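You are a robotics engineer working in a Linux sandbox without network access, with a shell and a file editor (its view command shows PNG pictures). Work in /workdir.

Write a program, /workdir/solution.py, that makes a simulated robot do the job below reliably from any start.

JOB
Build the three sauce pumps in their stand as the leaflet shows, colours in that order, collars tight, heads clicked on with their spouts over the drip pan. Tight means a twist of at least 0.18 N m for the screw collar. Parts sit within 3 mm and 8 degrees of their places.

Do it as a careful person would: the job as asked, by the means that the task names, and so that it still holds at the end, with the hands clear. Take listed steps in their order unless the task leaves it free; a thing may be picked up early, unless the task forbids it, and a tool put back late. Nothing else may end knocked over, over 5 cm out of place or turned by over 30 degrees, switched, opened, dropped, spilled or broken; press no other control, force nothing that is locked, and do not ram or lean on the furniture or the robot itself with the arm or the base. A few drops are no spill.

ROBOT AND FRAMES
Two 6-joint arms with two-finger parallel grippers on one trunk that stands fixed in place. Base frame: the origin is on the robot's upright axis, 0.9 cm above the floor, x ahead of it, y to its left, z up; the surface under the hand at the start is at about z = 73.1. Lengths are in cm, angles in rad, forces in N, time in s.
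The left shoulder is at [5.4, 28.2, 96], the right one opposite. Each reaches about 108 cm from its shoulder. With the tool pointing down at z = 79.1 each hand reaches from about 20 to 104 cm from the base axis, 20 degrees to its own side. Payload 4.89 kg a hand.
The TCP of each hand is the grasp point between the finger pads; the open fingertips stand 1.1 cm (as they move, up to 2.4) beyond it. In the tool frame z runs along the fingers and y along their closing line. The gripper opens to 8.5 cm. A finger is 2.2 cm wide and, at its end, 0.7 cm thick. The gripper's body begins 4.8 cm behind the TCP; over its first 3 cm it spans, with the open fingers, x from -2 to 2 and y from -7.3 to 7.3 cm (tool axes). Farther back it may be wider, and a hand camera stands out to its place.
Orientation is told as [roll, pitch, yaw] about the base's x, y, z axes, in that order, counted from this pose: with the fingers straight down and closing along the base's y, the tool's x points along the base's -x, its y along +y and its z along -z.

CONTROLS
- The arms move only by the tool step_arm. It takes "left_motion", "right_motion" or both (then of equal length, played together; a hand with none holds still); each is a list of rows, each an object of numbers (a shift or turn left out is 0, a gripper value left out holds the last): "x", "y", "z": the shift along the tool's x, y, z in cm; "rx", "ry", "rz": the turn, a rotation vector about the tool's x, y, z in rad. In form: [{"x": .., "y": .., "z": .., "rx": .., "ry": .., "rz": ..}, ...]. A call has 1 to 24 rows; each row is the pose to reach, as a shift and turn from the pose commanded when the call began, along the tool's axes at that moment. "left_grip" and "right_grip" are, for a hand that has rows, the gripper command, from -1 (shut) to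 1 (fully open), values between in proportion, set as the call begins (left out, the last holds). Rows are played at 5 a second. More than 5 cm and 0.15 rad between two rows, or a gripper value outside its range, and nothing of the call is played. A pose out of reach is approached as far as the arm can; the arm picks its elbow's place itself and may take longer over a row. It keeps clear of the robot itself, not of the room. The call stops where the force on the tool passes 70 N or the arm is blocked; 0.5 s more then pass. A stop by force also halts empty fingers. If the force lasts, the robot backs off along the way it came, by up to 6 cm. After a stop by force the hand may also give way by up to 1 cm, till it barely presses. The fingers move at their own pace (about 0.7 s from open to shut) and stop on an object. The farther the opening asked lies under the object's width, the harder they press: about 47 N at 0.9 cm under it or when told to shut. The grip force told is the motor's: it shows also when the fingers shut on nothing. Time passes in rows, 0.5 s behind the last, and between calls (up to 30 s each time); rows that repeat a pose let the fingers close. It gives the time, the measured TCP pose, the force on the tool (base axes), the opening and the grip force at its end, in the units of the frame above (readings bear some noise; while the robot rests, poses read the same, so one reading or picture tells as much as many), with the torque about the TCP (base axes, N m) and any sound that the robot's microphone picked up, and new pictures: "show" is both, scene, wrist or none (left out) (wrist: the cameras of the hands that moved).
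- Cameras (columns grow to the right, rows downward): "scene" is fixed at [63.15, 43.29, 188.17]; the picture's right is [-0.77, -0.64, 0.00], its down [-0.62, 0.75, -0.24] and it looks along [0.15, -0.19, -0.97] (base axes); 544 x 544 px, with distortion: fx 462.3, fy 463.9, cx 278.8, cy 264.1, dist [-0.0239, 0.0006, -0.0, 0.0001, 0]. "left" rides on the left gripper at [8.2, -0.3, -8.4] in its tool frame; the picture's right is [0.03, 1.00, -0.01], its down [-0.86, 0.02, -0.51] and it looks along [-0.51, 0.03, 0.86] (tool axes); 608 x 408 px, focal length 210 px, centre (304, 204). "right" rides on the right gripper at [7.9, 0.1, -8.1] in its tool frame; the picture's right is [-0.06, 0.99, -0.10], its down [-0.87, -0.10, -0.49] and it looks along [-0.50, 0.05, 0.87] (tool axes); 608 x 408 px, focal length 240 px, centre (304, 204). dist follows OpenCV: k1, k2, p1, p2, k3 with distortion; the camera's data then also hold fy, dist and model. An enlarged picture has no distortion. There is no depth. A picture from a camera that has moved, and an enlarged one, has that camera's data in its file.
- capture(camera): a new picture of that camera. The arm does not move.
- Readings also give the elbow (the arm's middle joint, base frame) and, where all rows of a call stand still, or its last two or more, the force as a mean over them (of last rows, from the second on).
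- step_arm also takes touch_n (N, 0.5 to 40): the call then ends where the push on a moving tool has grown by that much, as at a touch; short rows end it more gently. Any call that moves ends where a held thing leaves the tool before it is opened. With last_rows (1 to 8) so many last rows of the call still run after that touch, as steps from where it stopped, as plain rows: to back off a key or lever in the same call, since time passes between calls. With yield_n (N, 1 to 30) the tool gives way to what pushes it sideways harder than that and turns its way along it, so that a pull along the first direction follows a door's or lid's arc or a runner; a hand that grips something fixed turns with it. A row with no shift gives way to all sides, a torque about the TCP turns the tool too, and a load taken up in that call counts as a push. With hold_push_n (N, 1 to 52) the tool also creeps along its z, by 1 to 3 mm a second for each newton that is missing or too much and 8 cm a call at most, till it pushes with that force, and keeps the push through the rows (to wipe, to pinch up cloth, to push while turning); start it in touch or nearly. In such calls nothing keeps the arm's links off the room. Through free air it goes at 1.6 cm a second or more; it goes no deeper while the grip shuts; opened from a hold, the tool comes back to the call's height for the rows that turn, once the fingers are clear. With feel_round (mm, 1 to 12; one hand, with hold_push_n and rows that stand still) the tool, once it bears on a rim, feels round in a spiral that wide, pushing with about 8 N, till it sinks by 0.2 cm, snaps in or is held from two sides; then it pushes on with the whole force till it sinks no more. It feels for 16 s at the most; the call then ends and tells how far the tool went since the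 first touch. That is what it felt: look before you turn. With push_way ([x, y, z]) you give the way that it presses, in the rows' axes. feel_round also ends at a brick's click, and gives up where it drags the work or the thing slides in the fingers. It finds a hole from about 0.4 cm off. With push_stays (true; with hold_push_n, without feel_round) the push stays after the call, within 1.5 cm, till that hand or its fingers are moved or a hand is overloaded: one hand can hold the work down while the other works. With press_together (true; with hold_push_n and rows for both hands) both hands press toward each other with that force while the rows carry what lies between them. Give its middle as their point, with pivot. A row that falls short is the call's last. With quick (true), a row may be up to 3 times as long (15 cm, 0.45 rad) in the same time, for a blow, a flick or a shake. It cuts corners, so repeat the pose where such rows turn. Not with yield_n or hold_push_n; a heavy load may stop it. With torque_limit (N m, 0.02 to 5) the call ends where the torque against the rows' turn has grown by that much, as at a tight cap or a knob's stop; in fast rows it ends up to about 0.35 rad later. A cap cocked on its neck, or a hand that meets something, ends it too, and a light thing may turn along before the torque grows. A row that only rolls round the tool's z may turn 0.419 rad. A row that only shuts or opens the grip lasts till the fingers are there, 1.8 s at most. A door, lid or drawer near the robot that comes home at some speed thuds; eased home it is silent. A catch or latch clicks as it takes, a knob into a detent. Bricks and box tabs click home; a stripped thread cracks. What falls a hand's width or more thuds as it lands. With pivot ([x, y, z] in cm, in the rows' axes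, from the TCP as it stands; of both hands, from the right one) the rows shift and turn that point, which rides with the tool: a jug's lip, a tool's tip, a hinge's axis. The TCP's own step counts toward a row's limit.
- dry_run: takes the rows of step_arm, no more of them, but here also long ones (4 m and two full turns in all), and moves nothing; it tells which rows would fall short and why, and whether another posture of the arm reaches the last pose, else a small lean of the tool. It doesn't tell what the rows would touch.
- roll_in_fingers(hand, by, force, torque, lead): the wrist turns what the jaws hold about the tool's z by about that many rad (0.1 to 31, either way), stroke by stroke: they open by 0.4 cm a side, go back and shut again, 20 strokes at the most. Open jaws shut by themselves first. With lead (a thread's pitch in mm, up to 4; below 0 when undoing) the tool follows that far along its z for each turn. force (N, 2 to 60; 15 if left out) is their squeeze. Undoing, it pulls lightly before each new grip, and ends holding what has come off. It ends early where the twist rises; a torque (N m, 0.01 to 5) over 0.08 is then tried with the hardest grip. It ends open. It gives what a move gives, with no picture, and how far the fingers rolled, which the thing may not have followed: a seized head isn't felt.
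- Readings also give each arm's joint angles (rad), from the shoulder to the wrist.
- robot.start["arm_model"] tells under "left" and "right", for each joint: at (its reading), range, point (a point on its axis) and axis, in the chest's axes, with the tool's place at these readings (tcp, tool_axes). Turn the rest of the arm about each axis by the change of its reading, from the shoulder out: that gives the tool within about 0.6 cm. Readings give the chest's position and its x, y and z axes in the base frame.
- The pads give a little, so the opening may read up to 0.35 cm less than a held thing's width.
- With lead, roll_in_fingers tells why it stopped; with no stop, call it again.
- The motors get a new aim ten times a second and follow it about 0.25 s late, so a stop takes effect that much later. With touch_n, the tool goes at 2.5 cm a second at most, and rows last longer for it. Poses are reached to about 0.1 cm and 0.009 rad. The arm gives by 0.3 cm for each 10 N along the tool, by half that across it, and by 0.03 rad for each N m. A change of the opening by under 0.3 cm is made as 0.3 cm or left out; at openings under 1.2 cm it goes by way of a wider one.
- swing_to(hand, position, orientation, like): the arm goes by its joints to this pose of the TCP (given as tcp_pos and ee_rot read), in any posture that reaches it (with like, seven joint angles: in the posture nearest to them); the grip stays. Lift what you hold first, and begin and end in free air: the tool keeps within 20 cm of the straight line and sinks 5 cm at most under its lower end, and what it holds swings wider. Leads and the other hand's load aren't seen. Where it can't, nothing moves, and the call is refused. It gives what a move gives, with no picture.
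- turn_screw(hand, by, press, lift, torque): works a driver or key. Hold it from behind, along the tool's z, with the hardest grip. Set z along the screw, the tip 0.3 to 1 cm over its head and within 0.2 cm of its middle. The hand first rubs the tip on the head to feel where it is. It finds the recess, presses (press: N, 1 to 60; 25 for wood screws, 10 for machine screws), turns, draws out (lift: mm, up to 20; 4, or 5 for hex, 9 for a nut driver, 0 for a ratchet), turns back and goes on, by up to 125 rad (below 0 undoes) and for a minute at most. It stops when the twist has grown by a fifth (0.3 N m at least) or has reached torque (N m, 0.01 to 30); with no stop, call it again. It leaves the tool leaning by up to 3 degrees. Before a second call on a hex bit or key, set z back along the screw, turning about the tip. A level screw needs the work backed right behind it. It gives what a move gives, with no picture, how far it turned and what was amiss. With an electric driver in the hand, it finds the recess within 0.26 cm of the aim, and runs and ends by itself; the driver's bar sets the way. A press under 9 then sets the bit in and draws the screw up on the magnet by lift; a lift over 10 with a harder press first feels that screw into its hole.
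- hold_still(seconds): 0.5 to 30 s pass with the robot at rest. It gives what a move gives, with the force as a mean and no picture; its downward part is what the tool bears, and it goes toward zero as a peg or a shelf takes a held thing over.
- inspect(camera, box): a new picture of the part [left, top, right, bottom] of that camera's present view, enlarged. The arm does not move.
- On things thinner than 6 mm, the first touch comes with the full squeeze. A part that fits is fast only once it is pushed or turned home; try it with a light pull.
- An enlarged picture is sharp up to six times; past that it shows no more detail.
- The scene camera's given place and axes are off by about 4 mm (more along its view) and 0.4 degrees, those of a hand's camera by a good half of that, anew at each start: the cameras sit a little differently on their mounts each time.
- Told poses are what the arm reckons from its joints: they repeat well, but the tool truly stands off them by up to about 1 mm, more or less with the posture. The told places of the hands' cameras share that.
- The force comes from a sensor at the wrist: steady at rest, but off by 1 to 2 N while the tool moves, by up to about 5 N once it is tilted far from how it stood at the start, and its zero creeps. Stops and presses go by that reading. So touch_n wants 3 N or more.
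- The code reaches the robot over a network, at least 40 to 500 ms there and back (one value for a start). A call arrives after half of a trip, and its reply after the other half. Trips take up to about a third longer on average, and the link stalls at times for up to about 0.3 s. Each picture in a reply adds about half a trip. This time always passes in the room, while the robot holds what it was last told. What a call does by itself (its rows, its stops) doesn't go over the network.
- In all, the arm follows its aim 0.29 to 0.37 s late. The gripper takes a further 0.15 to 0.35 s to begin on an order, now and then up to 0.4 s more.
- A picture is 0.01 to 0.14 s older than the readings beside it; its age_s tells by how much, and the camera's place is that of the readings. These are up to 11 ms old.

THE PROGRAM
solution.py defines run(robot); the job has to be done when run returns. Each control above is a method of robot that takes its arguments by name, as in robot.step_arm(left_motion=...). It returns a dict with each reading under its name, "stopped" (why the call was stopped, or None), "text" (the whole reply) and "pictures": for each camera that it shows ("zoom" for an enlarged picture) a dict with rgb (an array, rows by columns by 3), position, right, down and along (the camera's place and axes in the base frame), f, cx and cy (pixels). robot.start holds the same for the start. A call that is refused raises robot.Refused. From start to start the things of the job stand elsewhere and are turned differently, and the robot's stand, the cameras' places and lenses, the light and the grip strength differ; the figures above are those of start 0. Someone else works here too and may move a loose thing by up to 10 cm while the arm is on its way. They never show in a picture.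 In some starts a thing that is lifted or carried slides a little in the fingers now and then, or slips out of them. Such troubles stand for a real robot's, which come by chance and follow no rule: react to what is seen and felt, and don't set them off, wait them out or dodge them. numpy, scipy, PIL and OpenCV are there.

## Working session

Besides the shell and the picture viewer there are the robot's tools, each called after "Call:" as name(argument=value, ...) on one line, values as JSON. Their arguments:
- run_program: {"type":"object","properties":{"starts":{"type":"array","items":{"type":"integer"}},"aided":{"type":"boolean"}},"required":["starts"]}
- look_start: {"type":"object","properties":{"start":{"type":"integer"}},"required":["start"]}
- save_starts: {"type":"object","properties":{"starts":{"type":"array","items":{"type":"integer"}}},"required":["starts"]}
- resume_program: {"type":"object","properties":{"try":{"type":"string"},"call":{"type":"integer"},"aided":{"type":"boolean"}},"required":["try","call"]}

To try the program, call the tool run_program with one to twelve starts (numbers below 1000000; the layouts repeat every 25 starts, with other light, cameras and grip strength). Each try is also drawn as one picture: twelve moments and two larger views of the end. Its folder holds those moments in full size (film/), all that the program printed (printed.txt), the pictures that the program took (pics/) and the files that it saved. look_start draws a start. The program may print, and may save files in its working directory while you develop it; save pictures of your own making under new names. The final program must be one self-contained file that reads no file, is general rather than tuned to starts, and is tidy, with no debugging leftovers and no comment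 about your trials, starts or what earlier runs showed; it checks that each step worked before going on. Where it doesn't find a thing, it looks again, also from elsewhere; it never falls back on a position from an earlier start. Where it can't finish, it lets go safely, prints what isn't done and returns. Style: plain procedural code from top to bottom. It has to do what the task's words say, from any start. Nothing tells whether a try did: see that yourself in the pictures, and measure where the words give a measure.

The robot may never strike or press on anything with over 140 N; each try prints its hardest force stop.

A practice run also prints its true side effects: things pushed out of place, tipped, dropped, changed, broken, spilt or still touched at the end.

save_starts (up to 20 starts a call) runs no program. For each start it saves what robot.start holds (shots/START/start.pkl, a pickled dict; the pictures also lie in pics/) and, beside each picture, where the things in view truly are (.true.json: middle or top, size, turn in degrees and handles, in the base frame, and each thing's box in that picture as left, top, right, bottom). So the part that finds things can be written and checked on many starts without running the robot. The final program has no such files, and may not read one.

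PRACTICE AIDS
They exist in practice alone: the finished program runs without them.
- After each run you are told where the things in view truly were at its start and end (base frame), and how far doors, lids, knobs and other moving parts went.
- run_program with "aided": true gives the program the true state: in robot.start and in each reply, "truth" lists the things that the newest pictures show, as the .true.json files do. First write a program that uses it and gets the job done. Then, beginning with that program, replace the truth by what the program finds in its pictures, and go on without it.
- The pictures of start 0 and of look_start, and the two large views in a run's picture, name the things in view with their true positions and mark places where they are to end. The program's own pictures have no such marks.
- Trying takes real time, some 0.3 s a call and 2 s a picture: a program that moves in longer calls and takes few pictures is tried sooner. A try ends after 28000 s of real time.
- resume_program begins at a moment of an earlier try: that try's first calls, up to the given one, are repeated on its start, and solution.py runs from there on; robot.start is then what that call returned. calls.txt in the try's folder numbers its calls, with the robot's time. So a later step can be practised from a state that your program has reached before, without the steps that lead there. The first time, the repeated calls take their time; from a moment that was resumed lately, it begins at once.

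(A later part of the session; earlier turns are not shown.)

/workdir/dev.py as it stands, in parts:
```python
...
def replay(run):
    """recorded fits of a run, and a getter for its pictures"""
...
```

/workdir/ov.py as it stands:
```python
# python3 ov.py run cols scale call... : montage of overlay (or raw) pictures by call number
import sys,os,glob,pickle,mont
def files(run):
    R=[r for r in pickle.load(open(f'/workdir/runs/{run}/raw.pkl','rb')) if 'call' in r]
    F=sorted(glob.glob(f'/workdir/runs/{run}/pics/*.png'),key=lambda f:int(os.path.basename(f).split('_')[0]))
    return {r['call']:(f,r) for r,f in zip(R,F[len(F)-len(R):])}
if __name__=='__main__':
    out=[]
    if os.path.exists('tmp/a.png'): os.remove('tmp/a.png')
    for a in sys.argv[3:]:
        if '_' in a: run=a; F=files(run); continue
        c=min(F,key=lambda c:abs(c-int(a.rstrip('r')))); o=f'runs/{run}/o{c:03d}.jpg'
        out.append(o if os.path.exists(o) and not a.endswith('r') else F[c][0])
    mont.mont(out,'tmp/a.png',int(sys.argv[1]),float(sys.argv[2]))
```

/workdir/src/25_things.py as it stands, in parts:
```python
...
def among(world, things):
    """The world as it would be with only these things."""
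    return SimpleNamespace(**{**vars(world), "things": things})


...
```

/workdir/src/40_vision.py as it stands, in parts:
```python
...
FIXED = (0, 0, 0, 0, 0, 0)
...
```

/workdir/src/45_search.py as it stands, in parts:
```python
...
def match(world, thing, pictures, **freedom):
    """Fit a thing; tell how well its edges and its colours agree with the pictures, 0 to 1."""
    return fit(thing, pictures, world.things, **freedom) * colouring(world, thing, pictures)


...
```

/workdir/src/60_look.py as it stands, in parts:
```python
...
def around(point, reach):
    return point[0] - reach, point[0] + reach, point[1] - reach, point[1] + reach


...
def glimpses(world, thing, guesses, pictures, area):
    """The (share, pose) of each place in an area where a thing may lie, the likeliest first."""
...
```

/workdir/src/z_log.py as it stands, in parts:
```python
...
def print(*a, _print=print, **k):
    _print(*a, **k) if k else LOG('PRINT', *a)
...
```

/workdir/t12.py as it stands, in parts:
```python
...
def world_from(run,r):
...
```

```bash
cd /workdir && cat src/70_carry.py src/80_job.py
```

```text
# ----------------------------------------------------------------------------
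# Picking up and putting down
# ----------------------------------------------------------------------------

EXTRA_MOVE = 4.0
ATTEMPTS = 12


def alike_poses(thing, pose):
    return pose @ turns(KINDS[thing.kind][2] or 24)


def plan_move(world, thing, goals, goal_costs=0.0):
    """The hand and grip that bring a thing to a goal, or to a stop from which that can be done.

    It tries the direct way, then stops on the table, and then stops that turn the thing over.
    """
    every = grips_of(thing)
    tree = obstacles(without(world.things, *family(thing)))
    takes = grip_costs(world, every, [thing.pose], tree)
    for miss in thing.misses:
        takes += [2 * (np.abs(grip.pose - miss).max() < 0.6) for grip in every]
    useful = np.array([grip.cost < MAKESHIFT for grip in every])
    leaves = np.full((len(goals), *takes.shape[1:]), np.inf)
    leaves[..., useful] = grip_costs(world, grips_of(thing, MAKESHIFT), goals, tree) + goal_costs
    least = takes.min() + leaves.min(initial=np.inf)
    useful[np.argsort(takes[0].min(axis=0))[:40]] = True
    for rests in (0, 1, 4) if np.isfinite(least) else ():
        useful |= (rests > 1) & (np.random.default_rng(0).random(len(every)) * len(every) < 700)
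        grips = [grip for grip, kept in zip(every, useful) if kept]
        poses, onward = goals, leaves[..., useful]
        if rests:
            stops, stop_costs = free_poses(world, thing, rests=rests)
            at_stops = grip_costs(world, grips, stops, tree)
            poses = np.concatenate([goals, stops])
            for _ in range(3):
                beyond = (at_stops + onward.min(axis=0)).min(axis=(1, 2), keepdims=True)
                onward = np.concatenate([onward[:len(goals)],
                                         at_stops + stop_costs + EXTRA_MOVE + beyond])
        costs = takes[..., useful] + onward
        if costs.min() < (np.inf if rests else least + EXTRA_MOVE):
            pose, hand, grip = cheapest(costs)
            return SimpleNamespace(hand=world.hands[hand], grip=grips[grip], goal=poses[pose],
                                   final=pose < len(goals))
    return None


def sink_to_ground(hand, width):
    """Lower the fingers onto what lies under them, and leave them a little room to shut."""
    if not play(hand, between(hand, hand.aim, shift(z=-0.55) @ hand.aim, 0.04), touch_n=4):
        growth = fingertip(width) - fingertip(hand.opening)
        move(hand, shift(z=-0.5 * growth * hand.tool[2, 2]) @ hand.tool)


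def grasp(world, hand, thing, grip):
    """Look at a thing once more and shut the fingers on it."""
    take_turn(world, hand)
    thing.misses.append(grip.pose)
    above = thing.pose @ grip.pose @ shift(z=-APPROACH)
    room = clearance(world, obstacles(world.things), hand, above[None], gripper_balls(OPEN))
    travel(world, hand, above, OPEN if np.min(room) > 0.5 else grip.opening)
    if not still_there(world, thing, [snap(hand, apply(thing.pose, thing.shape.corners * 1.2))]):
        raise Mishap(f"the {thing.kind} is not where it was seen")
    flat = thing.kind in ("plate", "plunger") and np.ptp(apply(thing.pose, thing.shape.corners)[:, 2]) < 1.8
    tool = shift(z=0.15 * flat) @ thing.pose @ grip.pose
    set_opening(hand, grip.opening)
    play(hand, between(hand, hand.aim, tool @ shift(z=-4)) + [tool @ shift(z=-0.3), tool, tool],
         touch_n=6)
    if apart(hand.tool, tool)[0] > 0.3:
        raise Mishap(f"the fingers met something on their way to the {thing.kind}")
    if flat:
        sink_to_ground(hand, grip.width)
    set_opening(hand, grip.width - 1.2)
    if abs(hand.opening - grip.width) > 0.35 or hand.opening < 0.1:
        raise Mishap(f"the fingers did not get the {thing.kind}")
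    thing.misses.clear()
    detach(world, thing)
    hand.load, hand.origin = thing, thing.pose
    hand.width, hand.hold = hand.opening, inverse(hand.tool) @ thing.pose


def lift(world, hand):
    """Lift the load, and draw it out from under whatever stands over it."""
    move(hand, shift(z=2.7) @ hand.aim, 0.9)
    points = apply(hand.load.pose, hand.load.shape.skin)
    others = obstacles(without(world.things, *family(hand.load))).data
    roof = cKDTree(others[others[:, 2] > points[:, 2].max(), :2])
    covered = points[roof.query(points[:, :2])[0] < 0.5, :2]
    if len(covered):
        way = unit(hand.tool[:2, 3] - covered.mean(axis=0))
        move(hand, shift(*way * (np.ptp(covered @ way) + 1.5)) @ hand.aim, touch_n=6)


def release(hand):
    """Open the fingers a little and draw them back."""
    hand.load = None
    set_opening(hand, hand.opening + 1.0)
    move(hand, hand.aim @ shift(z=-APPROACH), 1.5)


def hover(world, hand, goal, height, beneath=()):
    """Hold the load over a goal and see how it sits in the fingers; give the picture."""
    load = hand.load
    travel(world, hand, within_reach(hand, shift(z=height) @ goal @ inverse(hand.hold)))
    picture = snap(hand, np.concatenate([apply(load.pose, load.shape.corners), *beneath]))
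    if refit(load, [picture], family(load), IN_FINGERS, hand.tool) < 0.35:
        raise Mishap(f"the {load.kind} is askew in the fingers")
    hand.hold = inverse(hand.tool) @ load.pose
    return picture


def set_down(hand, goal):
    """Lower the load till it bears at a goal, and let go of it."""
    tool = goal @ inverse(hand.hold)
    if move(hand, shift(z=0.8) @ tool, 0.5, touch_n=6):
        move(hand, shift(z=-0.2) @ tool, 0.15, touch_n=5)
    release(hand)


def put_down(world, hand, goal):
    load = hand.load
    lift(world, hand)
    hover(world, hand, goal, 2.5)
    set_down(hand, goal)
    place(load, goal)


def give_up_load(world, hand):
    """After a mishap, put back what the hand still holds, and get the hand clear."""
    try:
        if hand.load:
            travel(world, hand, within_reach(hand, shift(z=3.5) @ hand.origin @ inverse(hand.hold)))
            return set_down(hand, hand.origin)
    except Mishap as mishap:
        print(mishap)
    return release(hand)


def make_room(world, thing, goals, goal_costs):
    """Move the neighbour aside that keeps the hands from a thing or from its goals."""
    ends = np.array([thing.pose, *goals[:1]])[:, :3, 3]
    movable = [other for other in without(world.things, thing)
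               if other.kind in ("pan", "bottle", "barrel", "collar", "head") and other.pump is None]
    movable.sort(key=lambda other: np.linalg.norm(middle_of(other) - ends, axis=1).min()
                 - other.shape.size)
    racks = without(all_of(world, "rack"), thing)
    for gone in [*([other] for other in movable[:4] + racks), movable[:3], movable[:3] + racks]:
        fewer = without(world.things, *sum(map(family, gone), []))
        plan = plan_move(among(world, fewer), thing, goals, goal_costs)
        if plan:
            if gone[0].kind == "rack" and gone[0].home is None:
                gone[0].home = gone[0].pose
            zone = [np.array(ring(radius, 0, x, y))[:, :2]
                    for radius in (1, 3.5, 6) for pose in (thing.pose, plan.goal)
                    for x, y, _ in apply(pose @ plan.grip.pose, np.outer((0, -6, -12, -18), UP))]
            return carry(world, gone[0], *free_poses(world, gone[0], zone))
    raise RuntimeError(f"the {thing.kind} can't be reached")


def advance(world, thing, goals, goal_costs, finish):
    """Make one move with a thing toward its goals, or clear up a mishap; tell whether it is there."""
    for origin in thing.pose @ turns(KINDS[thing.kind][2] or 4):
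        place(thing, origin)
        plan = plan_move(world, thing, goals, goal_costs)
        if plan:
            break
    else:
        settle(world, thing)
        make_room(world, thing, goals, goal_costs)
        return False
    try:
        grasp(world, plan.hand, thing, plan.grip)
        (finish if plan.final else put_down)(world, plan.hand, plan.goal)
        return plan.final
    except Mishap as mishap:
        trouble, *suspects = mishap.args
        print(f"{trouble}; trying again")
        give_up_load(world, plan.hand)
    for suspect in suspects:
        find_again(world, suspect)
    find_again(world, thing, [origin, plan.goal])
    return False


def carry(world, thing, goals, goal_costs=0.0):
    """Put a thing down at one of the goals."""
    if not any(advance(world, thing, goals, goal_costs, put_down) for _ in range(ATTEMPTS)):
        raise RuntimeError(f"the {thing.kind} could not be moved")


# ----------------------------------------------------------------------------
# Building a part in
# ----------------------------------------------------------------------------

def line_up(world, hand, goal):
    """Hold a part over its place and measure both; give the tool's pose with the part home.

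    A part that would hide its counterpart from the camera is held a little aside.
    """
    part, holder = hand.load, holder_of(world, hand.load)
    depth = STEPS[part.kind][2] * world.scale
    for _ in range(3):
        before = goal @ inverse(hand.hold)
        mouth = apply(goal, box(-4, 4, -4, 4, min(depth - 3, 0), depth))
        ahead = unit(before[:2, 0])
        lead = ((before @ hand.mount)[:2, 3] - goal[:2, 3]) @ ahead
        aside = min(0.6 * lead - 4, 0) * ahead * (part.kind in ("collar", "head"))
        picture, known = hover(world, hand, shift(*aside) @ goal, depth + 3, [mouth]), holder.pose
        if refit(holder, [picture], world.things, IN_PLACE) < 0.3:
            place(holder, known)
            raise Mishap(f"the {holder.kind} is not seen under the {part.kind}", stand_of(world))
        keep_level(holder, known)
        goal = place_of(world, part, goal)
        distance, angle = apart(before, goal @ inverse(hand.hold))
        if distance < 0.3 and angle < 0.04:
            break
    return goal @ inverse(hand.hold)


def lower_in(world, hand, tool):
    """Lower a part toward its place till it bears; a plate passes in front of the stand's wall."""
    depth = STEPS[hand.load.kind][2] * world.scale
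    ahead = -0.35 * stand_of(world).pose[:3, 1] * (hand.load.kind == "plate")
    path = [hand.aim]
    for offset, step in ((ahead + (depth + 2) * UP, 0.5), (ahead + (depth + 0.35) * UP, 0.4),
                         ((depth + 0.35) * UP, 0.2), ((depth - 0.4) * UP, 0.1),
                         (0.4 * UP, 0.3), (-0.6 * UP, 0.1)):
        path += between(hand, path[-1], shift(*offset) @ tool, step)
    play(hand, path[1:], touch_n=4)


def push(hand, force, sway=0.0, **feeling):
    """Push the load straight down with a force, going twice round a circle if it is to sway."""
    way = [float(part) for part in -hand.aim[2, :3]]
    circle = [shift(*point) @ hand.aim for point in ring(sway, 0, sides=9) if sway]
    play(hand, 2 * circle + [hand.aim] * (4 if sway else 8), hold_push_n=force, push_way=way, **feeling)


def screw_on(world, hand):
    """Take the collar anew along its axis and turn it till the twist rises."""
    collar, hand.load = hand.load, None
    set_opening(hand, hand.width + 0.8)
    seat = place_of(world, collar)
    tool = frame(np.eye(3), seat[:3, 3]) @ spin(z=yaw_of(hand.tool @ spin(z=math.pi / 2)) - math.pi / 2)
    move(hand, shift(z=height_of(world, collar) + 0.4 + fingertip(hand.width)) @ tool @ DOWN, 0.5)
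    for _ in range(3):
        note(hand, hand.robot.roll_in_fingers(hand=hand.name, by=20, force=25, torque=TWIST, lead=3.8))
        hand.aim = hand.tool
        if "torque asked" in hand.reply["text"]:
            place(collar, seat)
            return True
    return False


def drive_home(world, hand):
    """Push the held part in till it sinks no more or clicks, screw a collar tight, and let go."""
    part, clicks = hand.load, hand.clicks
    if part.kind == "pan":
        push(hand, 4, sway=0.3)
    for force in STEPS[part.kind][4][:1 if part.kind == "head" and part.fast else None]:
        for _ in range(6):
            before = height_of(world, part)
            push(hand, force)
            sinking = -0.5 < height_of(world, part) < before - 0.12
            if hand.clicks > clicks or not sinking:
                break
        if hand.clicks > clicks or (part.kind != "head" and height_of(world, part) < 0.2):
            break
    if part.kind == "collar":
        part.fast = screw_on(world, hand)
    else:
        part.fast = part.fast or part.kind != "head" or hand.clicks > clicks
    release(hand)


def has_entered(world, part):
    """Whether a part stands straight in or on its counterpart."""
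    off = inverse(place_of(world, part)) @ part.pose
    return (length(off[:2, 3]) < 0.4 and off[2, 2] > 0.99
            and -0.5 < off[2, 3] < STEPS[part.kind][2] * world.scale - 0.2)


def put_in(world, hand, goal):
    """Start a part into its counterpart, feeling for the opening if need be, and drive it home."""
    part = hand.load
    depth = STEPS[part.kind][2] * world.scale
    entered = {"pan": depth + 0.4, "plunger": depth - 0.4, "collar": THREAD + 0.5,
               "head": depth - 0.3}.get(part.kind, 0.5)
    if has_entered(world, part):
        straight = shift(z=height_of(world, part)) @ place_of(world, part)
        move(hand, straight @ inverse(hand.hold), touch_n=15)
        return drive_home(world, hand)
    lift(world, hand)
    for attempt in range(3):
        lower_in(world, hand, line_up(world, hand, goal))
        if height_of(world, part) > entered and part.kind != "plate":
            push(hand, min(STEPS[part.kind][4][0], 14))
        if entered < height_of(world, part) < depth + 0.45:
            push(hand, min(STEPS[part.kind][4][0], 14), feel_round=2 + attempt)
        if height_of(world, part) < entered:
            return drive_home(world, hand)
        move(hand, shift(z=depth + 2 - height_of(world, part)) @ hand.aim, 0.5)
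    raise Mishap(f"the {part.kind} does not go in")


def can_screw(hand, seats, stretch):
    """Whether a hand can stand straight over these seats of a collar with no more stretch."""
    return posture(hand, shift(z=9) @ seats @ DOWN).stretch < stretch


def build_in(world, part):
    for _ in range(ATTEMPTS):
        goals = alike_poses(part, place_of(world, part))
        hand_costs = [[0 if part.kind != "collar" or can_screw(hand, goals[0], 80.4) else np.inf]
                      for hand in world.hands]
        if advance(world, part, goals, hand_costs, put_in):
            return
    raise RuntimeError(f"a {part.kind} could not be put in")


def misplaced(world, parts):
    """Look at the stand from several sides; give those of the parts that are not at their places."""
    point = np.mean([apply(place_of(world, part), part.shape.corners.max(axis=0) * UP)
                     for part in parts], axis=0)
    pictures = looks(world, point, 13, slants=(0.6, 0.8))
    wrong = []
    for part in parts:
        detach(world, part)
        last, seat = part.pose, place_of(world, part)
        place(part, seat)
        seen = refit(part, pictures, world.things, SEATED) > (0.3 if part.kind == "plunger" else 0.4)
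        off = inverse(seat) @ part.pose
        if seen and length(off[:2, 3]) < 0.4 and abs(off[2, 3]) < 0.23 and length(turn_of(off)) < 0.1:
            keep_level(part, seat)
            holder_of(world, part).parts.append(part)
        else:
            place(part, part.pose if seen else last)
            wrong.append(part)
    return wrong


# ----------------------------------------------------------------------------
# The job
# ----------------------------------------------------------------------------

def building_site(world):
    """Where the stand should be, so that the fewest things need to be moved twice."""
    stand = stand_of(world)
    sites = np.array([shift(x, y, world.table) @ spin(z=-math.pi / 2)
                      for x in range(60, 90, 2) for y in range(-16, 40, 2)])
    margin = np.array([inside_table(world, apply(site, stand.shape.corners)[:, :2]).min()
                       for site in sites])
    sites, costs = sites[margin > -1], 2 * ramp(margin[margin > -1], 12, -1) ** 2
    half = stand.shape.corners[:, :2].max(axis=0)
    for number, thing in enumerate(without(world.things, stand)):
        offsets = (footprint(thing) - sites[:, None, :2, 3]) @ sites[:, :2, :2]
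        room = (np.abs(offsets) - half).max(axis=2).min(axis=1)
        price = 1 if thing.kind in STEPS and thing.kind not in ("plate", "plunger") else 30
        costs += price * (room < 3) + 0.5 * ramp(room, 9, 3)
        if thing.kind in STEPS and thing.kind != "barrel":
            pump = world.order.index(thing.colour) if thing.colour else number % 3
            seats = sites @ shift(POCKETS[pump], *STEPS[thing.kind][:2])
            goals = shift(z=STEPS[thing.kind][2] - 3) @ seats[:, None] @ turns(
                KINDS[thing.kind][2] or 4)
            grips = grips_of(thing, MAKESHIFT)
            ways = (grip_costs(world, grips, goals.reshape(-1, 4, 4))
                    + grip_costs(world, grips, [thing.pose])).min(axis=2)
            ways = ways.reshape(len(sites), -1, 2).min(axis=1)
            if thing.kind == "collar":
                able = np.transpose([can_screw(hand, seats, 79) for hand in world.hands])
                ways, costs = np.where(able, ways, np.inf), costs + 100 * ~able.any(axis=1)
            costs += np.minimum(ways.min(axis=1) / EXTRA_MOVE, price) * (room >= 3)
    return sites[np.argmin(costs)]


def clear_ground(world, thing, pose, shunned=()):
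    """Move away what lies where a thing is to stand; small parts in turn make way for the pan."""
    grounds = [*shunned, footprint(thing, pose)]
    for other in without(world.things, thing, stand_of(world)):
        if cKDTree(grounds[-1]).query(footprint(other))[0].min() < 2.5:
            spots, costs = free_poses(world, other, grounds)
            if other.kind == "pan" and not plan_move(world, other, spots):
                large = without(world.things, *all_of(world, "head"), *all_of(world, "collar"))
                spots, costs = free_poses(among(world, large), other, grounds)
                for best in np.argsort(costs.ravel())[:1]:
                    clear_ground(world, other, spots[best], grounds)
                spots, costs = free_poses(world, other, grounds)
            carry(world, other, spots, costs)


def set_stand(world):
    """Clear a site that the arms reach, set the stand there and measure it."""
    stand, site = stand_of(world), building_site(world)
    clear_ground(world, stand, site)
    carry(world, stand, site[None])
    for hand in world.hands[::-1]:
        calibrate(world, hand, stand)


def next_part(world, kind, pump):
    """The part of a kind for a pump: that of its colour, or the one that is easiest to take."""
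    def difficulty(part):
        tree = obstacles(without(world.things, part))
        return grip_costs(world, grips_of(part, MAKESHIFT), [part.pose], tree).min()

    return min((part for part in all_of(world, kind)
                if part.pump is None and part.colour in (None, world.order[pump])), key=difficulty)


def do_step(world, kind):
    """Build in those parts of a kind that are missing; put right those that don't sit well."""
    for pump in (1,) if kind == "pan" else (0, 1, 2):
        if all(part.pump != pump for part in all_of(world, kind)):
            part = next_part(world, kind, pump)
            part.pump = pump
            build_in(world, part)
    for _ in range(4):
        parts = all_of(world, kind)
        wrong = misplaced(world, parts)
        wrong += [part for part in without(parts, *wrong) if not part.fast]
        if not wrong:
            return
        print(f"a {kind} is not home; trying again")
        find_again(world, stand_of(world))
        for part in wrong:
            find_again(world, part)
            build_in(world, part)
    raise RuntimeError(f"a {kind} is not home")


def new_world(robot):
    hands = []
    for name, side in (("left", 1), ("right", -1)):
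        hand = SimpleNamespace(robot=robot, name=name, side=side, load=None, clicks=0)
        note(hand, robot.start)
        shot = robot.capture(camera=name)["pictures"][name]
        axes = Rotation.from_matrix(np.transpose([shot["right"], shot["down"], shot["along"]]))
        hand.aim = hand.tool
        hand.mount = inverse(hand.tool) @ frame(axes.as_matrix(), shot["position"])
        hand.lens = make_picture(hand, shot)
        hands.append(hand)
    return SimpleNamespace(hands=hands, things=[], table=None, scale=0.96, border=None)


def clear_hands(world):
    """Put down what a hand still holds, and take both hands away from the work."""
    for hand in world.hands:
        if hand.load:
            give_up_load(world, hand)
    for hand in world.hands:
        take_turn(world, hand)


def prepare(world):
    world.things = []
    survey(world)
    world.border = table_border(world)
    world.order = read_leaflet(world)


def finish_off(world):
    """Put back the rack if it had to be moved, and check once more the parts that can shift."""
    for rack in all_of(world, "rack"):
        if rack.home is not None:
            carry(world, rack, rack.home[None])
            rack.home = None
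    for kind in ("pan", "head"):
        do_step(world, kind)


def persist(world, action, *details):
    """Do a stage of the job; if it fails, clear the hands and take it up again."""
    for _ in range(3):
        try:
            action(world, *details)
            return True
        except (RuntimeError, world.hands[0].robot.Refused) as trouble:
            print(trouble.args[0])
        if action is not clear_hands:
            persist(world, clear_hands)
    return False


def run(robot):
    world = new_world(robot)
    stages = [("finding the parts", prepare), ("setting up the stand", set_stand)]
    stages += [(f"the step with the {kind}", do_step, kind) for kind in STEPS]
    stages += [("the last check", finish_off), ("clearing the hands", clear_hands)]
    while stages and persist(world, *stages[0][1:]):
        stages.pop(0)
    if stages:
        print("Not done:", "; ".join(stage[0] for stage in stages))
    else:
        print("The three pumps are built.")
```

```bash
cd /workdir && cat src/x1.py src/z_log.py t12.py sm.py last.sh lg.sh
```

```text
# dev: let go of loads at random moments of a carry
_R = SimpleNamespace(rng=None, n={}, p=0.45)
_travel0, _play0 = travel, play
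def travel(world, hand, goal, opening=None):
    global play
    if _R.rng is None: _R.rng = np.random.default_rng(int(hand.robot.start['left_tcp_pos'][0] * 1000 + world.table * 1e4))
    L = hand.load
    if L and L.kind not in ('stand', 'rack') and apart(hand.aim, goal)[0] > 5 and not _R.n.get(id(L)) and _R.rng.random() < _R.p:
        _R.n[id(L)] = 1
        def play(hand, poses, opening=None):
            k = max(2, int(len(poses) * _R.rng.random() ** 1.3) - 2)
            _play0(hand, poses[:k]); LOG('DROP', _nm(L), '%d/%d' % (k, len(poses)), _p(L.pose), 'h%.1f' % (lowest(L, L.pose) - world.table))
            hand.load = None; _play0(hand, poses[k:k + 4], min(hand.width + 1.5, OPEN)); place(L, hand.tool @ hand.hold)
            raise Mishap('dropped')
    try: return _travel0(world, hand, goal, opening)
    finally: play = _play0

# ---- development harness: logging, overlays, checkpoints (never part of the final file) ----
import pickle, time, os, traceback
np.set_printoptions(suppress=True, linewidth=200, precision=2)
_D = SimpleNamespace(calls=0, clock=0, log=None, world=None, n=0, raw=[], depth=0)
def LOG(*a):
    print('%d@%.0f' % (_D.calls, _D.clock), *a, file=_D.log, flush=True)
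def _p(T):
    return '%s t%.0f y%.0f' % (T[:3, 3].round(2), math.degrees(math.acos(np.clip(T[2, 2], -1, 1))), math.degrees(yaw_of(T)))
def _nm(t): return getattr(t, 'kind', 'pads') + ((getattr(t, 'colour', None) or '')[:1].upper())
class _Robot:
    def __init__(s, r): s.r = r; s.start = r.start; s.Refused = r.Refused
    def __getattr__(s, n):
        def call(**k):
            r = getattr(s.r, n)(**k); _D.calls += 1; _D.clock = r.get('clock', _D.clock); _D.last = r
            if n not in ('capture', 'inspect'):
                ex = [l for l in r['text'].split('\n') if not l.startswith(('left_', 'right_', 'chest', 'clock', 'left joints', 'right joints'))]
                h = k.get('hand') or ('left' if 'left_motion' in k else 'right')
                g = {a: b for a, b in k.items() if not a.endswith(('_motion', '_grip'))}
                ex = [l for l in ex if 'as much as was asked' not in l]
                if ex: LOG('   ~', g, r[h + '_tcp_pos'], 'F', r[h + '_contact_force'], 'M', r[h + '_ft_torque'], 'w', r[h + '_grip_width'], ' | '.join(ex))
            return r
        return call
def _wrap(name, after=None, before=None):
    f = globals().get(name)
    if not f: return
    def g(*a, **k):
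        b = before(*a, **k) if before else None
        t0 = time.process_time(); r = f(*a, **k); _D.dt = time.process_time() - t0
        if after: after(r, b, *a, **k)
        return r
    globals()[name] = g
def _pic(r, b, hand, shot):
    r.call = _D.calls
    _D.raw.append(dict(call=_D.calls, hand=hand.name, tool=hand.tool, w=hand.opening, mount=hand.mount, **{k: shot[k] for k in ('f', 'cx', 'cy')}))
def _refit(r, b, thing, pictures, others, play, pivot=None):
    _D.depth -= 1; _fit(r, b, thing, pictures, others, pivot=pivot, play=play)
def _fit(r, b, thing, pictures, others=(), *a, **k):
    if _D.depth: return
    d = apply(thing.pose, thing.shape.middle) - apply(b, thing.shape.middle)
    if k.get('pivot') is not None: d = d @ k['pivot'][:3, :3]
    LOG('  held' if k.get('pivot') is not None else '  seat' if k.get('play') is SEATED else '  fit', _nm(thing), '%.2f' % r, 'd', d.round(2), '%.1fdeg' % math.degrees(apart(b, thing.pose)[1]), _p(thing.pose), *(['hue %.2f/%.2f' % (hue_of(colours_of(_D.world, thing, pictures)), thing.hue)] if getattr(thing, 'hue', None) is not None else []))
    _D.raw.append(dict(fit=_nm(thing), calls=[p.call for p in pictures], pose=thing.pose, before=b, scale=thing.shape.scale, mount=pictures[0].hand.mount, share=r, held=k.get('pivot') is not None, play=k.get('play'), others=[(o.kind, o.pose) for o in others if o is not thing]))
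    for pic in pictures[-2:]:
      if not hasattr(pic, 'drawn'): pic.drawn = (255 * (pic.rgb / 255.) ** .75).astype(np.uint8)
      v = edges_in_view(thing, pic, others)
      for (x, y), rim in zip(v.pixels, v.rim): cv2.circle(pic.drawn, (int(x * 16), int(y * 16)), 12, (0, 255, 0) if rim else (0, 160, 255), -1, cv2.LINE_AA, 4)
      cv2.imwrite('o%03d.jpg' % pic.call, pic.drawn[..., ::-1], [cv2.IMWRITE_JPEG_QUALITY, 80])
def _in(*a, **k): _D.depth += 1
def _searched(r, b, world, kind, pictures, *a, **k):
    s = [(_p(t.pose), round(match(world, t, pictures, play=FIXED, doubt=.03), 2)) for t in r[0]]; _D.depth -= 1
    LOG('search', kind, '%.0fs' % _D.dt, *s, ('doubt', r[1]) if r[1] else '')
def _table(r, b, world, *a): _D.depth -= 1; LOG('table', r, world.table, world.scale)
def _plan(r, b, world, thing, *a, **k):
    LOG('PLAN', _nm(thing), '%.0fs' % _D.dt, _p(thing.pose), *((r.hand.name, 'w%.1f' % r.grip.width, 'take', _p(thing.pose @ r.grip.pose), 'leave', _p(r.goal @ r.grip.pose), '' if r.final else 'VIA') if r else ['NONE']))
def CHECK(world, tag):
    strip = lambda o, bad: {k: v for k, v in vars(o).items() if k not in bad}
    pickle.dump(dict(calls=_D.calls, world=strip(world, ('hands', 'things')), hands=[strip(h, ('robot', 'lens', 'reply')) for h in world.hands],
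                     things=[dict(strip(t, ('shape',)), scale=t.shape.scale, parts=[[o is p for o in world.things].index(True) for p in t.parts]) for t in world.things]), open('c%03d.pkl' % _D.calls, 'wb'))
    LOG('== checkpoint', tag)
def RESTORE(robot, path):
    c = pickle.load(open(path, 'rb')); _D.calls = c['calls']; world = new_world(robot); vars(world).update(c['world'])
    for h, d in zip(world.hands, c['hands']): vars(h).update(d)
    for d in c['things']: world.things.append(SimpleNamespace(shape=sized(design(d['kind']), d.pop('scale')), **d))
    for t in world.things: t.parts = [world.things[i] for i in t.parts]
    return world
_wrap('refit', _refit, lambda t, *a, **k: (_in(), t.pose)[1])
_wrap('make_picture', _pic); _wrap('fit', _fit, lambda t, *a, **k: t.pose); _wrap('search', _searched, _in); _wrap('find_table', _table, _in); _wrap('plan_move', _plan)
def _bb(r, b, *a): _D.depth -= 1; LOG('block %.2f' % r[0], r[1] and _p(r[1].pose))
def _bp(r, b, w, t, poses, pics, area):
    _D.depth -= 1; LOG('  glimpses', ['%.2f' % s for s, _ in r]); u = twin(t); place(u, r[0][1] if r else t.pose); _fit(r[0][0] if r else 0, u.pose, u, pics, without(w.things, t))
_wrap('best_block', _bb, _in); _wrap('glimpses', _bp, _in)
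_wrap('turn_name_up', lambda r, b, w, t, p: LOG('  name up', t.pose[:3, 2]))
_wrap('read_leaflet', lambda r, b, w: LOG('order', r)); _wrap('building_site', lambda r, b, w: LOG('site', _p(r)))
_wrap('calibrate', lambda r, b, w, h, t: LOG('CAL', h.name, t.kind, 'table %.2f scale %.4f' % (w.table, w.scale), (h.mount @ inverse(b))[:3, 3], turn_of(h.mount @ inverse(b)) * 1e3), lambda w, h, t: h.mount)
def print(*a, _print=print, **k):
    _print(*a, **k) if k else LOG('PRINT', *a)
_wrap('grasp', lambda r, b, w, h, t, g: LOG('  grasped w %.2f/%.2f' % (h.opening, g.width)))
_wrap('give_up_load', None, lambda w, h: LOG('   state', _p(h.tool), 'F', h.force, 'M', h.reply[h.name + '_ft_torque'], 'w', h.opening, (h.reply['stopped'] or '')[:30]))
_wrap('sink_to_ground', lambda r, b, h, w: LOG('  sunk %.2f' % (h.tool[2, 3] - b + .15)), lambda h, w: h.tool[2, 3])
_wrap('lower_in', lambda r, b, w, h, t: LOG('  lowered', _nm(h.load), '%.2f' % height_of(w, h.load)))
_wrap('push', lambda r, b, h, f, **k: LOG('  pushed', f, k or '', '%.2f' % height_of(_D.world, h.load), 'F%.0f' % h.force[2], 'clicks', h.clicks))
def _chk(w, kind='stand'):
    h = w.hands[1]; move(h, h.aim); CHECK(w, kind)
_wrap('do_step', None, _chk); _wrap('set_stand', None, _chk)
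_wrap('find_again', lambda r, b, w, t, *a: LOG('found again', _nm(t), _p(t.pose)), lambda w, t, *a: LOG('FIND AGAIN', _nm(t)))
_wrap('new_world', lambda r, b, *a: setattr(_D, 'world', r))
_run = run
def run(robot):
    _D.log = open('log.txt', 'w')
    try: _run(_Robot(robot))
    except Exception: LOG('CRASH', ' < '.join('%s:%d' % (f.name, f.lineno) for f in traceback.extract_tb(__import__('sys').exc_info()[2])[::-1] if f.name != 'g'), traceback.format_exc().split('\n')[-2])
    finally: pickle.dump(_D.raw, open('raw.pkl', 'wb')); LOG('cpu %.0f' % time.process_time())
# offline replay of the first looks of find_again episodes
from dev import *
import sys,re
def world_from(run,r):
    c=[f for f in sorted(glob.glob(f'runs/{run}/c*.pkl')) if int(f[-7:-4])<r['calls'][0]][-1]
    c=pickle.load(open(c,'rb')); w=SimpleNamespace(**c['world']); w.scale=r['scale']
    t,w.things=rebuild(r); S=t if t.kind=="stand" else stand_of(w)
    for o in w.things:
        p=apply(inverse(S.pose),o.pose[:3,3])
        if o.kind in STEPS and abs(p[0])<11 and abs(p[1])<7: o.pump=int(round(p[0]/7.7))+1
    same=[d for d in c['things'] if d['kind']==t.kind and (d['colour'] or ' ')[0].upper()==r['fit'][-1]]
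    t.hue=same[0]['hue'] if same else None; t.pump=0 if t.kind in STEPS else None
    w.hands=[SimpleNamespace(name=n,side=s,load=None,opening=8.5) for n,s in (('left',1),('right',-1))]
    return w,t
if __name__=='__main__':
  for a in sys.argv[1:]:
    run,*only=a.split(':')
    R,pics,F=replay(run); log=open(f'runs/{run}/log.txt').read()
    for c0 in map(int,only or re.findall(r'(\d+)@\d+ FIND AGAIN',log)):
        r=next(r for r in R if len(r['calls'])==3 and r['calls'][0]>c0 and r['play'] is None)
        w,t=world_from(run,r); P=pics(r['calls'],r['mount'])
        spot=np.mean([apply(camera_of(p),unit(np.append((np.array([304,204])-p.centre)/p.f,1))*32) for p in P],0); t0=time.time()
        g=glimpses(w,t,[[q for q in R if q["fit"]==r["fit"] and q["calls"][-1]<c0][-1]["pose"]],P,around(spot,22)); end=re.search(r'found again \w+ (.*)',log[log.index('\n%d@'%r['calls'][-1]):])
        print(run[4:],c0,r['fit'],*['%.2f %s t%.0f'%(s,p[:3,3].round(1),math.degrees(math.acos(p[2,2]))) for s,p in g[:3]],'%.0fs'%(time.time()-t0),'| was',end and re.sub(' +',' ',end[1]),flush=True)
import sys,glob,re
for d in sorted(glob.glob(f'runs/{sys.argv[1]}_start*')):
    out=[];n=0
    for l in open(d+'/log.txt'):
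        c=l.split('@')[0]
        if 'DROP' in l: n+=1; last=c+'D'+l.split()[2]
        elif 'PRINT dropped' in l: pass
        elif 'PRINT' in l or 'CRASH' in l:
            t=re.sub(r'^\S+ (PRINT )?(the |a )?|; trying again|\n','',l).replace('is not where it was seen','unseen').replace('fingers met something on their way to the','met').replace('fingers did not get the','missed').replace(' out of the fingers','').replace('is askew in the fingers','askew')
            t=t[:28] if t.startswith('Not') else t[:230]
            if out and out[-1][1]==t: out[-1][2]+=1
            else: out.append([c,t,1])
    print(d[9:],f'({n} drops)',' | '.join(f'{c} {t}'+(f' x{k}' if k>1 else '') for c,t,k in out[:14]))
#!/bin/sh
# the events that led to the first "lost"/"can't" of a run
grep "DROP\|PRINT\|found again\|PLAN" runs/$1/log.txt | grep -v "NONE\|PRINT dropped" | sed -E 's/ +/ /g; s/ take.*leave/ leave/' | awk -v k=${2:-3} '{a[NR]=$0} /lost|can.t|could not/{for(i=NR-k;i<=NR;i++)print a[i]; exit}' | cut -c1-130
#!/bin/sh
# lg.sh RUN from-call [grep -v pattern]
awk -v a=${2:-0} -F@ '$1+0>=a' /workdir/runs/$1/log.txt | grep -v "${3:-pads}" | sed -E "s/'push_way': \[[^]]*\]//; s/stopped in row ([0-9]+) \((left|right) hand\)/r\1/; s/the force on the tool changed by as much as was asked/touch/; s/; the commanded pose.*//; s/ +/ /g; s/'//g; s/\[ /[/g" | cut -c1-${W:-220}
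```

```bash
cd /workdir && export OMP_NUM_THREADS=1 && cat dev.py | head -60; timeout 500 python3 t12.py 020_start105:533; W=170 ./lg.sh 020_start105 520 "pads\|~" | head -30
```

```text
# loads the sources for offline work
import pickle,glob,json,time,mont
for f in sorted(glob.glob('/workdir/src/[0-9]*.py')): exec(compile(open(f).read(),f,'exec'))
np.set_printoptions(suppress=True,linewidth=200)
def told(p): return frame(Rotation.from_matrix(np.stack([p['right'],p['down'],p['along']],1)).as_matrix(),p['position'])
def load(run,tags=None):
    P=pickle.load(open(f'/workdir/runs/{run}/pics.pkl','rb')); hands={}; out=[]
    for p in P:
        if p['hand']=='scene' or tags and p['tag'] not in tags: continue
        h=hands.setdefault(p['hand'],SimpleNamespace(name=p['hand'],mount=inverse(p['tool'])@told(p)))
        h.tool=p['tool']; h.opening=p['w']; q=make_picture(h,p); q.tag=p['tag']; q.w=p['w']; q.raw=p; out.append(q)
    return out,hands
def overlay(pic,things,others=(),k=1,gamma=1,r=10):
    im=(255*(pic.rgb/255.)**gamma).astype(np.uint8); im[pic.free==0]=im[pic.free==0]*0.7+(0,0,70)
    im=cv2.resize(im,None,fx=k,fy=k,interpolation=cv2.INTER_CUBIC)
    for t in things:
        v=edges_in_view(t,pic,others)
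        for (x,y),rim in zip((v.pixels+.5)*k-.5,v.rim): cv2.circle(im,(int(round(x*16)),int(round(y*16))),r,(0,255,0) if rim else (0,160,255),-1,cv2.LINE_AA,4)
    return im
import ov
from PIL import Image
def replay(run):
    """recorded fits of a run, and a getter for its pictures"""
    F=ov.files(run); R=[r for r in pickle.load(open(f'/workdir/runs/{run}/raw.pkl','rb')) if 'fit' in r]
    def pics(calls,mount=None):
        H={}; out=[]
        for c in calls:
            f,r=F[c]; h=H.setdefault(r['hand'],SimpleNamespace(name=r['hand'],mount=r['mount'] if mount is None else mount))
            h.tool=r['tool']; h.opening=r['w']; q=make_picture(h,dict(r,rgb=np.array(Image.open(f).convert('RGB')))); q.call=c; q.w=r['w']; out.append(q)
        return out
    return R,pics,F
def rebuild(r):
    kind=r['fit'].rstrip('RBY'); w=SimpleNamespace(scale=r['scale'])
    return new_thing(w,kind,r['before']),[new_thing(w,k,p) for k,p in r['others']]
start105 533 collar 7s | was [85.94 28.03 73.69] t0 y-90
522@1608 seat plunger 0.62 d [-0.16 -0.02 -0.17] 0.1deg [89.38 20.3 83.24] t0 y84
522@1608 seat plunger 0.71 d [0.02 -0.02 -0.14] 0.0deg [89.54 28.05 83.27] t0 y-95
522@1608 seat plunger 0.61 d [0.14 0.01 -0.17] 0.1deg [89.42 36. 83.24] t0 y-21
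523@1610 == checkpoint collar
523@1610 PLAN collar 1s [70.29 -14.99 73.69] t0 y1 left w4.1 take [70.29 -14.99 76.46] t180 y151 leave [89.28 35.99 86.92] t180 y-164 
525@1616 fit collar 0.78 d [0.05 -0.03 0.03] 0.0deg [70.34 -15.02 73.72] t0 y1
528@1626 grasped w 3.96/4.07
530@1632 DROP collar 15/33 [82.09 7.52 79.27] t0 y24 h5.6
531@1633 PRINT dropped; trying again
531@1633 state [83.62 13.67 88.9 ] t180 y179 F [0. 0.3 -0.3] M [-0.04, -0.02, 0.03] w 5.47 
533@1638 FIND AGAIN collar
540@1654 glimpses []
540@1654 fit collar 0.00 d [0. 0. 0.] 0.0deg [83.59 13.65 86.2 ] t0 y29
547@1681 glimpses []
547@1681 fit collar 0.00 d [0. 0. 0.] 0.0deg [83.59 13.65 86.2 ] t0 y29
554@1708 glimpses []
554@1708 fit collar 0.00 d [0. 0. 0.] 0.0deg [83.59 13.65 86.2 ] t0 y29
561@1734 glimpses []
561@1734 fit collar 0.00 d [0. 0. 0.] 0.0deg [83.59 13.65 86.2 ] t0 y29
568@1762 glimpses []
568@1762 fit collar 0.00 d [0. 0. 0.] 0.0deg [83.59 13.65 86.2 ] t0 y29
575@1787 glimpses []
575@1787 fit collar 0.00 d [0. 0. 0.] 0.0deg [83.59 13.65 86.2 ] t0 y29
582@1813 glimpses []
582@1813 fit collar 0.00 d [0. 0. 0.] 0.0deg [83.59 13.65 86.2 ] t0 y29
590@1842 glimpses []
590@1842 fit collar 0.00 d [0. 0. 0.] 0.0deg [83.59 13.65 86.2 ] t0 y29
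598@1870 glimpses []
598@1870 fit collar 0.00 d [0. 0. 0.] 0.0deg [83.59 13.65 86.2 ] t0 y29
606@1899 glimpses []
```

```bash
cd /workdir && export OMP_NUM_THREADS=1 && cat > t14.py <<'E'
from t12 import *
import dev
run='020_start105'; c0=533
R,pics,F=replay(run)
r=next(r for r in R if len(r['calls'])==3 and r['calls'][0]>c0 and r['play'] is None)
w,t=world_from(run,r); P=pics(r['calls'],r['mount'])
ov0=dev.overlaps
def ovl(world,thing):
    o=ov0(world,thing); print('cand',thing.pose[:3,3].round(1),'t%.0f'%math.degrees(math.acos(thing.pose[2,2])),o,[ (x.kind) for x in world.things if x is not thing and ov0(among(world,[x]),thing)], '%.2f'%match(world,thing,P,play=FIXED,doubt=.03)); return o
dev.overlaps=ovl
print([(o.kind,o.pose[:3,3].round(1)) for o in w.things if o.kind in('head','collar')])
g=glimpses(w,t,[t.pose],P,around((83,13),22))
E
timeout 500 python3 t14.py | cut -c1-400 | head -40; python3 ov.py 3 0.9 020_start105 536r 538r 540r
```

```text
[('head', array([75.6, -4. , 73.7])), ('head', array([88.8,  4.8, 73.7])), ('head', array([69.1, 15. , 73.7])), ('collar', array([77.7,  7.6, 73.7])), ('collar', array([98.5,  4.5, 73.7]))]
cand [83.4  8.  74.3] t2 True ['head'] 0.45
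cand [83.9  7.  75.7] t91 True ['head'] 0.32
cand [83.8  7.8 74.5] t26 True ['head'] 0.74
cand [83.8  7.9 74.5] t26 True ['head'] 0.75
cand [83.3  7.8 76.6] t163 True ['head'] 0.48
cand [83.7  7.6 76.7] t148 True ['head'] 0.48
cand [83.6  8.1 74.4] t13 True ['head'] 0.49
cand [83.7  7.8 74.5] t24 True ['head'] 0.68
cand [83.6  8.4 74.4] t21 True ['head'] 0.45
cand [83.6  8.5 74.4] t28 True ['head'] 0.45
cand [84.1  7.6 74.7] t42 True ['head'] 0.52
cand [83.1  8.3 74.6] t27 True ['head'] 0.42
cand [83.1  8.2 74.3] t28 True ['head'] 0.43
```

```bash
cd /workdir && for s in 100 106; do grep -n "collar is not home" runs/020_start$s/log.txt | head -2; done; n=$(grep -n "collar is not home" runs/020_start106/log.txt | head -1 | cut -d: -f1); sed -n "$((n-62)),$((n+32))p" runs/020_start106/log.txt | grep "by\b\|'by'\|lowered\|pushed\|seat\|DROP\|PRINT\|PLAN\|found again" | sed -E "s/'push_way': \[[^]]*\]//; s/ +/ /g; s/'//g" | cut -c1-330 | head -50
```

```text
382:725@2377 PRINT a collar is not home; trying again
403:769@2530 PRINT a collar is not home; trying again
342:672@2129 PRINT a collar is not home; trying again
552@1627 found again collar [ 68.07 -10.35 74.1 ] t0 y-0
552@1627 PLAN collar 1s [ 68.07 -10.35 74.1 ] t0 y-0 left w3.9 take [ 68.07 -10.35 76.86] t180 y150 leave [87.44 31.75 87. ] t180 y-165 
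564@1664 lowered collar 0.83
565@1666 pushed 8 0.83 F8 clicks 0
568@1738 ~ {hand: left, by: 20, force: 25, torque: 0.3, lead: 3.8} [87.44, 31.69, 86.8] F [-0.4, -0.1, 0.3] M [0.04, -0.07, 0.01] w 5.75 fingers rolled: 12.636 | strokes: 7 | stopped: the twist at the wrist rose to the torque asked for
570@1743 PLAN collar 1s [ 80.61 -10.04 74.1 ] t0 y1 left w3.9 take [80.22 -9.82 76.81] t165 y151 leave [87.2 24.11 86.94] t165 y-179 
577@1762 DROP collar 9/26 [78.65 -4.33 78.61] t0 y15 h4.5
578@1763 PRINT dropped; trying again
595@1806 found again collar [ 80.4 -17.45 74.1 ] t0 y-6
595@1806 PLAN collar 1s [ 80.4 -17.45 74.1 ] t0 y-6 left w3.9 take [ 80.05 -17.19 76.81] t165 y144 leave [87.2 24.16 86.94] t165 y174 
607@1848 lowered collar 0.79
608@1850 pushed 8 0.78 F8 clicks 0
611@1922 ~ {hand: left, by: 20, force: 25, torque: 0.3, lead: 3.8} [87.52, 24.1, 86.73] F [0.0, 0.0, 0.0] M [0.03, -0.01, 0.01] w 5.88 fingers rolled: 12.462 | strokes: 7 | stopped: the twist at the wrist rose to the torque asked for
613@1926 PLAN collar 1s [93.67 3.26 74.1 ] t0 y-0 left w3.9 take [93.29 3.48 76.81] t165 y150 leave [87.16 16.57 86.94] t165 y180 
620@1942 DROP collar 2/16 [92.58 4.5 80.14] t0 y6 h6.0
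621@1944 PRINT dropped; trying again
638@1990 found again collar [92.54 7.27 77.04] t180 y-0
638@1990 PLAN collar 38s [92.54 7.27 77.04] t180 y-0 right w3.9 take [92.54 5.79 76.86] t120 y90 leave [69.61 7.32 77.56] t150 y-120 VIA
651@2057 PLAN collar 1s [69.51 7.16 76.07] t90 y150 left w3.9 take [70.64 9.11 77.29] t135 y-120 leave [86.43 16.89 86.5 ] t135 y165 
662@2093 lowered collar 0.79
663@2096 pushed 8 0.79 F8 clicks 0
666@2117 ~ {hand: left, by: 20, force: 25, torque: 0.3, lead: 3.8} [87.49, 16.6, 87.42] F [-0.9, -0.1, 0.5] M [0.03, -0.14, 0.0] w 5.88 fingers rolled: 0.733 | strokes: 2 | stopped: the twist at the wrist rose to the torque asked for
672@2129 seat collar 0.52 d [-0.03 -0.1 0.65] 0.1deg [87.46 16.5 84.89] t0 y75
672@2129 seat collar 0.48 d [-0.07 -0.04 -0.05] 0.2deg [87.54 24.06 84.19] t0 y23
672@2129 seat collar 0.53 d [ 0.09 -0.05 -0.01] 0.2deg [87.58 31.71 84.23] t0 y44
672@2129 PRINT a collar is not home; trying again
686@2173 found again stand [84.12 24.04 74.1 ] t0 y-91
701@2223 found again collar [87.5 16.52 84.99] t0 y-91
701@2223 PLAN collar 1s [87.5 16.52 84.99] t0 y-91 left w3.9 take [87.49 16.51 87.75] t180 y179 leave [87.42 16.53 87. ] t180 y179 
708@2250 pushed 8 0.74 F10 clicks 0
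711@2329 ~ {hand: left, by: 20, force: 25, torque: 0.3, lead: 3.8} [87.47, 16.49, 86.56] F [-0.5, 0.2, 0.4] M [0.0, -0.08, 0.01] w 5.88 fingers rolled: 12.339 | strokes: 8 | stopped: the twist at the wrist rose to the torque asked for
717@2341 seat collar 0.48 d [-0.04 -0.06 -0.06] 0.0deg [87.38 16.48 84.18] t0 y-88
717@2341 seat collar 0.49 d [-0.03 0.01 -0.04] 0.0deg [87.53 24.05 84.21] t0 y23
717@2341 seat collar 0.50 d [ 0.13 -0. -0. ] 0.0deg [87.57 31.69 84.24] t0 y44
718@2343 PLAN headB 6s [102.38 -13.43 74.1 ] t0 y173 right w2.9 take [101.82 -13.95 77.04] t150 y43 leave [ 72.49 -13.42 77.04] t150 y-130 VIA
726@2374 DROP headB 13/31 [ 78.62 -16.09 78.98] t28 y-111 h2.6
727@2376 PRINT dropped; trying again
```

```bash
cd /workdir && grep -h "fingers rolled" runs/0{1,2}*_start*/log.txt | sed -E 's/.*fingers rolled: ([0-9.-]+).*strokes: ([0-9]+)(.*)/\1 \3/' | awk '{k=int($1); n[k" "substr($0,index($0,"|"),60)]++} END{for(k in n) print k, n[k]}' | sort -n; grep "fingers rolled\|lowered collar\|seat collar\|PLAN collar\|DROP collar" runs/020_start100/log.txt | sed -E "s/\{[^}]*\}//; s/ +/ /g" | cut -c1-170
```

```text
0 | stopped: the twist at the wrist rose to the torque asked f 8
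1 | stopped: the twist at the wrist rose to the torque asked f 1
10 | stopped: the twist at the wrist rose to the torque asked f 10
11 | stopped: the twist at the wrist rose to the torque asked f 28
12 | stopped: the twist at the wrist rose to the torque asked f 8
13 | stopped: the twist at the wrist rose to the torque asked f 9
14 | stopped: the twist at the wrist rose to the torque asked f 6
15 15.01  1
15 15.027  1
15 | stopped: the twist at the wrist rose to the torque asked f 10
611@1888 PLAN collar 1s [64.87 -1.91 73.11] t0 y0 left w4.0 take [64.87 -1.91 75.88] t180 y150 leave [79.42 25.79 86.21] t180 y-179 
618@1906 DROP collar 7/22 [72.1 1.18 81.87] t0 y10 h8.8
635@1956 PLAN collar 30s [66.79 4.73 75.12] t90 y87 left w4.0 take [67.41 4.7 76.77] t165 y177 leave [67.63 -2. 76.77] t165 y180 VIA
648@2018 PLAN collar 1s [67.01 -2. 75.12] t90 y90 left w4.0 take [68.93 -2. 76.6 ] t150 y180 leave [77.94 25.79 85.36] t120 y180 
658@2048 lowered collar 0.93
662@2124 ~ [79.56, 25.75, 85.83] F [-0.5, 0.0, -0.2] M [-0.01, -0.08, 0.0] w 6.05 fingers rolled: 14.312 | strokes: 7 | stopped: the twist at the wrist rose to the torque
664@2128 PLAN collar 1s [ 61.7 -18.52 73.11] t0 y0 left w4.0 take [ 61.7 -18.52 75.88] t180 y150 leave [79.62 18.07 86.21] t180 y166 
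675@2162 lowered collar 0.95
679@2237 ~ [79.57, 17.96, 86.03] F [-0.3, -0.4, -0.3] M [0.05, -0.06, 0.0] w 5.97 fingers rolled: 14.137 | strokes: 7 | stopped: the twist at the wrist rose to the torque
681@2242 PLAN collar 1s [ 80.91 -14.93 73.11] t0 y0 left w4.0 take [ 80.53 -14.71 75.82] t165 y150 leave [79.28 10.25 86.15] t165 y180 
688@2259 DROP collar 2/22 [ 78.36 -12.15 75.82] t0 y5 h2.7
705@2304 PLAN collar 1s [ 77.68 -11.09 73.11] t0 y2 left w4.0 take [ 77.28 -10.88 75.82] t165 y152 leave [79.28 10.22 86.15] t165 y-177 
715@2338 lowered collar 0.95
719@2362 ~ [79.72, 10.24, 86.51] F [-0.6, -0.4, -0.4] M [0.06, -0.12, 0.0] w 5.91 fingers rolled: 1.763 | strokes: 3 | stopped: the twist at the wrist rose to the torque 
725@2377 seat collar 0.62 d [-0.12 0.02 0.71] 0.2deg [79.6 10.28 84.15] t0 y33
725@2377 seat collar 0.61 d [-0.07 -0.08 -0.02] 0.2deg [79.54 18.02 83.43] t0 y16
725@2377 seat collar 0.58 d [ 0.12 -0.05 0. ] 0.1deg [79.55 25.78 83.44] t0 y90
753@2471 PLAN collar 1s [79.6 10.29 84.19] t1 y63 left w4.0 take [79.11 10.27 86.89] t164 y-177 leave [79.22 10.22 86.15] t165 y-177 
763@2517 ~ [79.67, 10.25, 86.53] F [0.1, -0.6, -0.6] M [0.07, 0.02, -0.01] w 5.91 fingers rolled: 0.14 | strokes: 2 | stopped: the twist at the wrist rose to the torque a
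769@2530 seat collar 0.59 d [-0.06 0.01 0.72] 0.1deg [79.6 10.26 84.16] t0 y62
769@2530 seat collar 0.61 d [ 0.01 -0.06 0.02] 0.0deg [79.55 18.02 83.46] t0 y16
769@2530 seat collar 0.58 d [ 0.22 -0.03 0.02] 0.0deg [79.57 25.77 83.46] t0 y90
797@2624 PLAN collar 1s [79.61 10.25 84.21] t1 y61 left w4.0 take [79.13 10.26 86.91] t164 y-179 leave [79.2 10.23 86.15] t165 y-179 
807@2713 ~ [79.62, 10.25, 85.81] F [-0.5, -0.2, -0.4] M [0.01, -0.1, 0.01] w 6.05 fingers rolled: 11.537 | strokes: 6 | stopped: the twist at the wrist rose to the torque
813@2728 seat collar 0.54 d [-0.07 0.02 -0. ] 0.0deg [79.57 10.25 83.44] t0 y61
813@2728 seat collar 0.64 d [ 0.02 -0.06 -0.02] 0.0deg [79.55 18.01 83.42] t0 y16
813@2728 seat collar 0.56 d [ 0.22 -0.02 -0.01] 0.3deg [79.55 25.78 83.43] t0 y90
```

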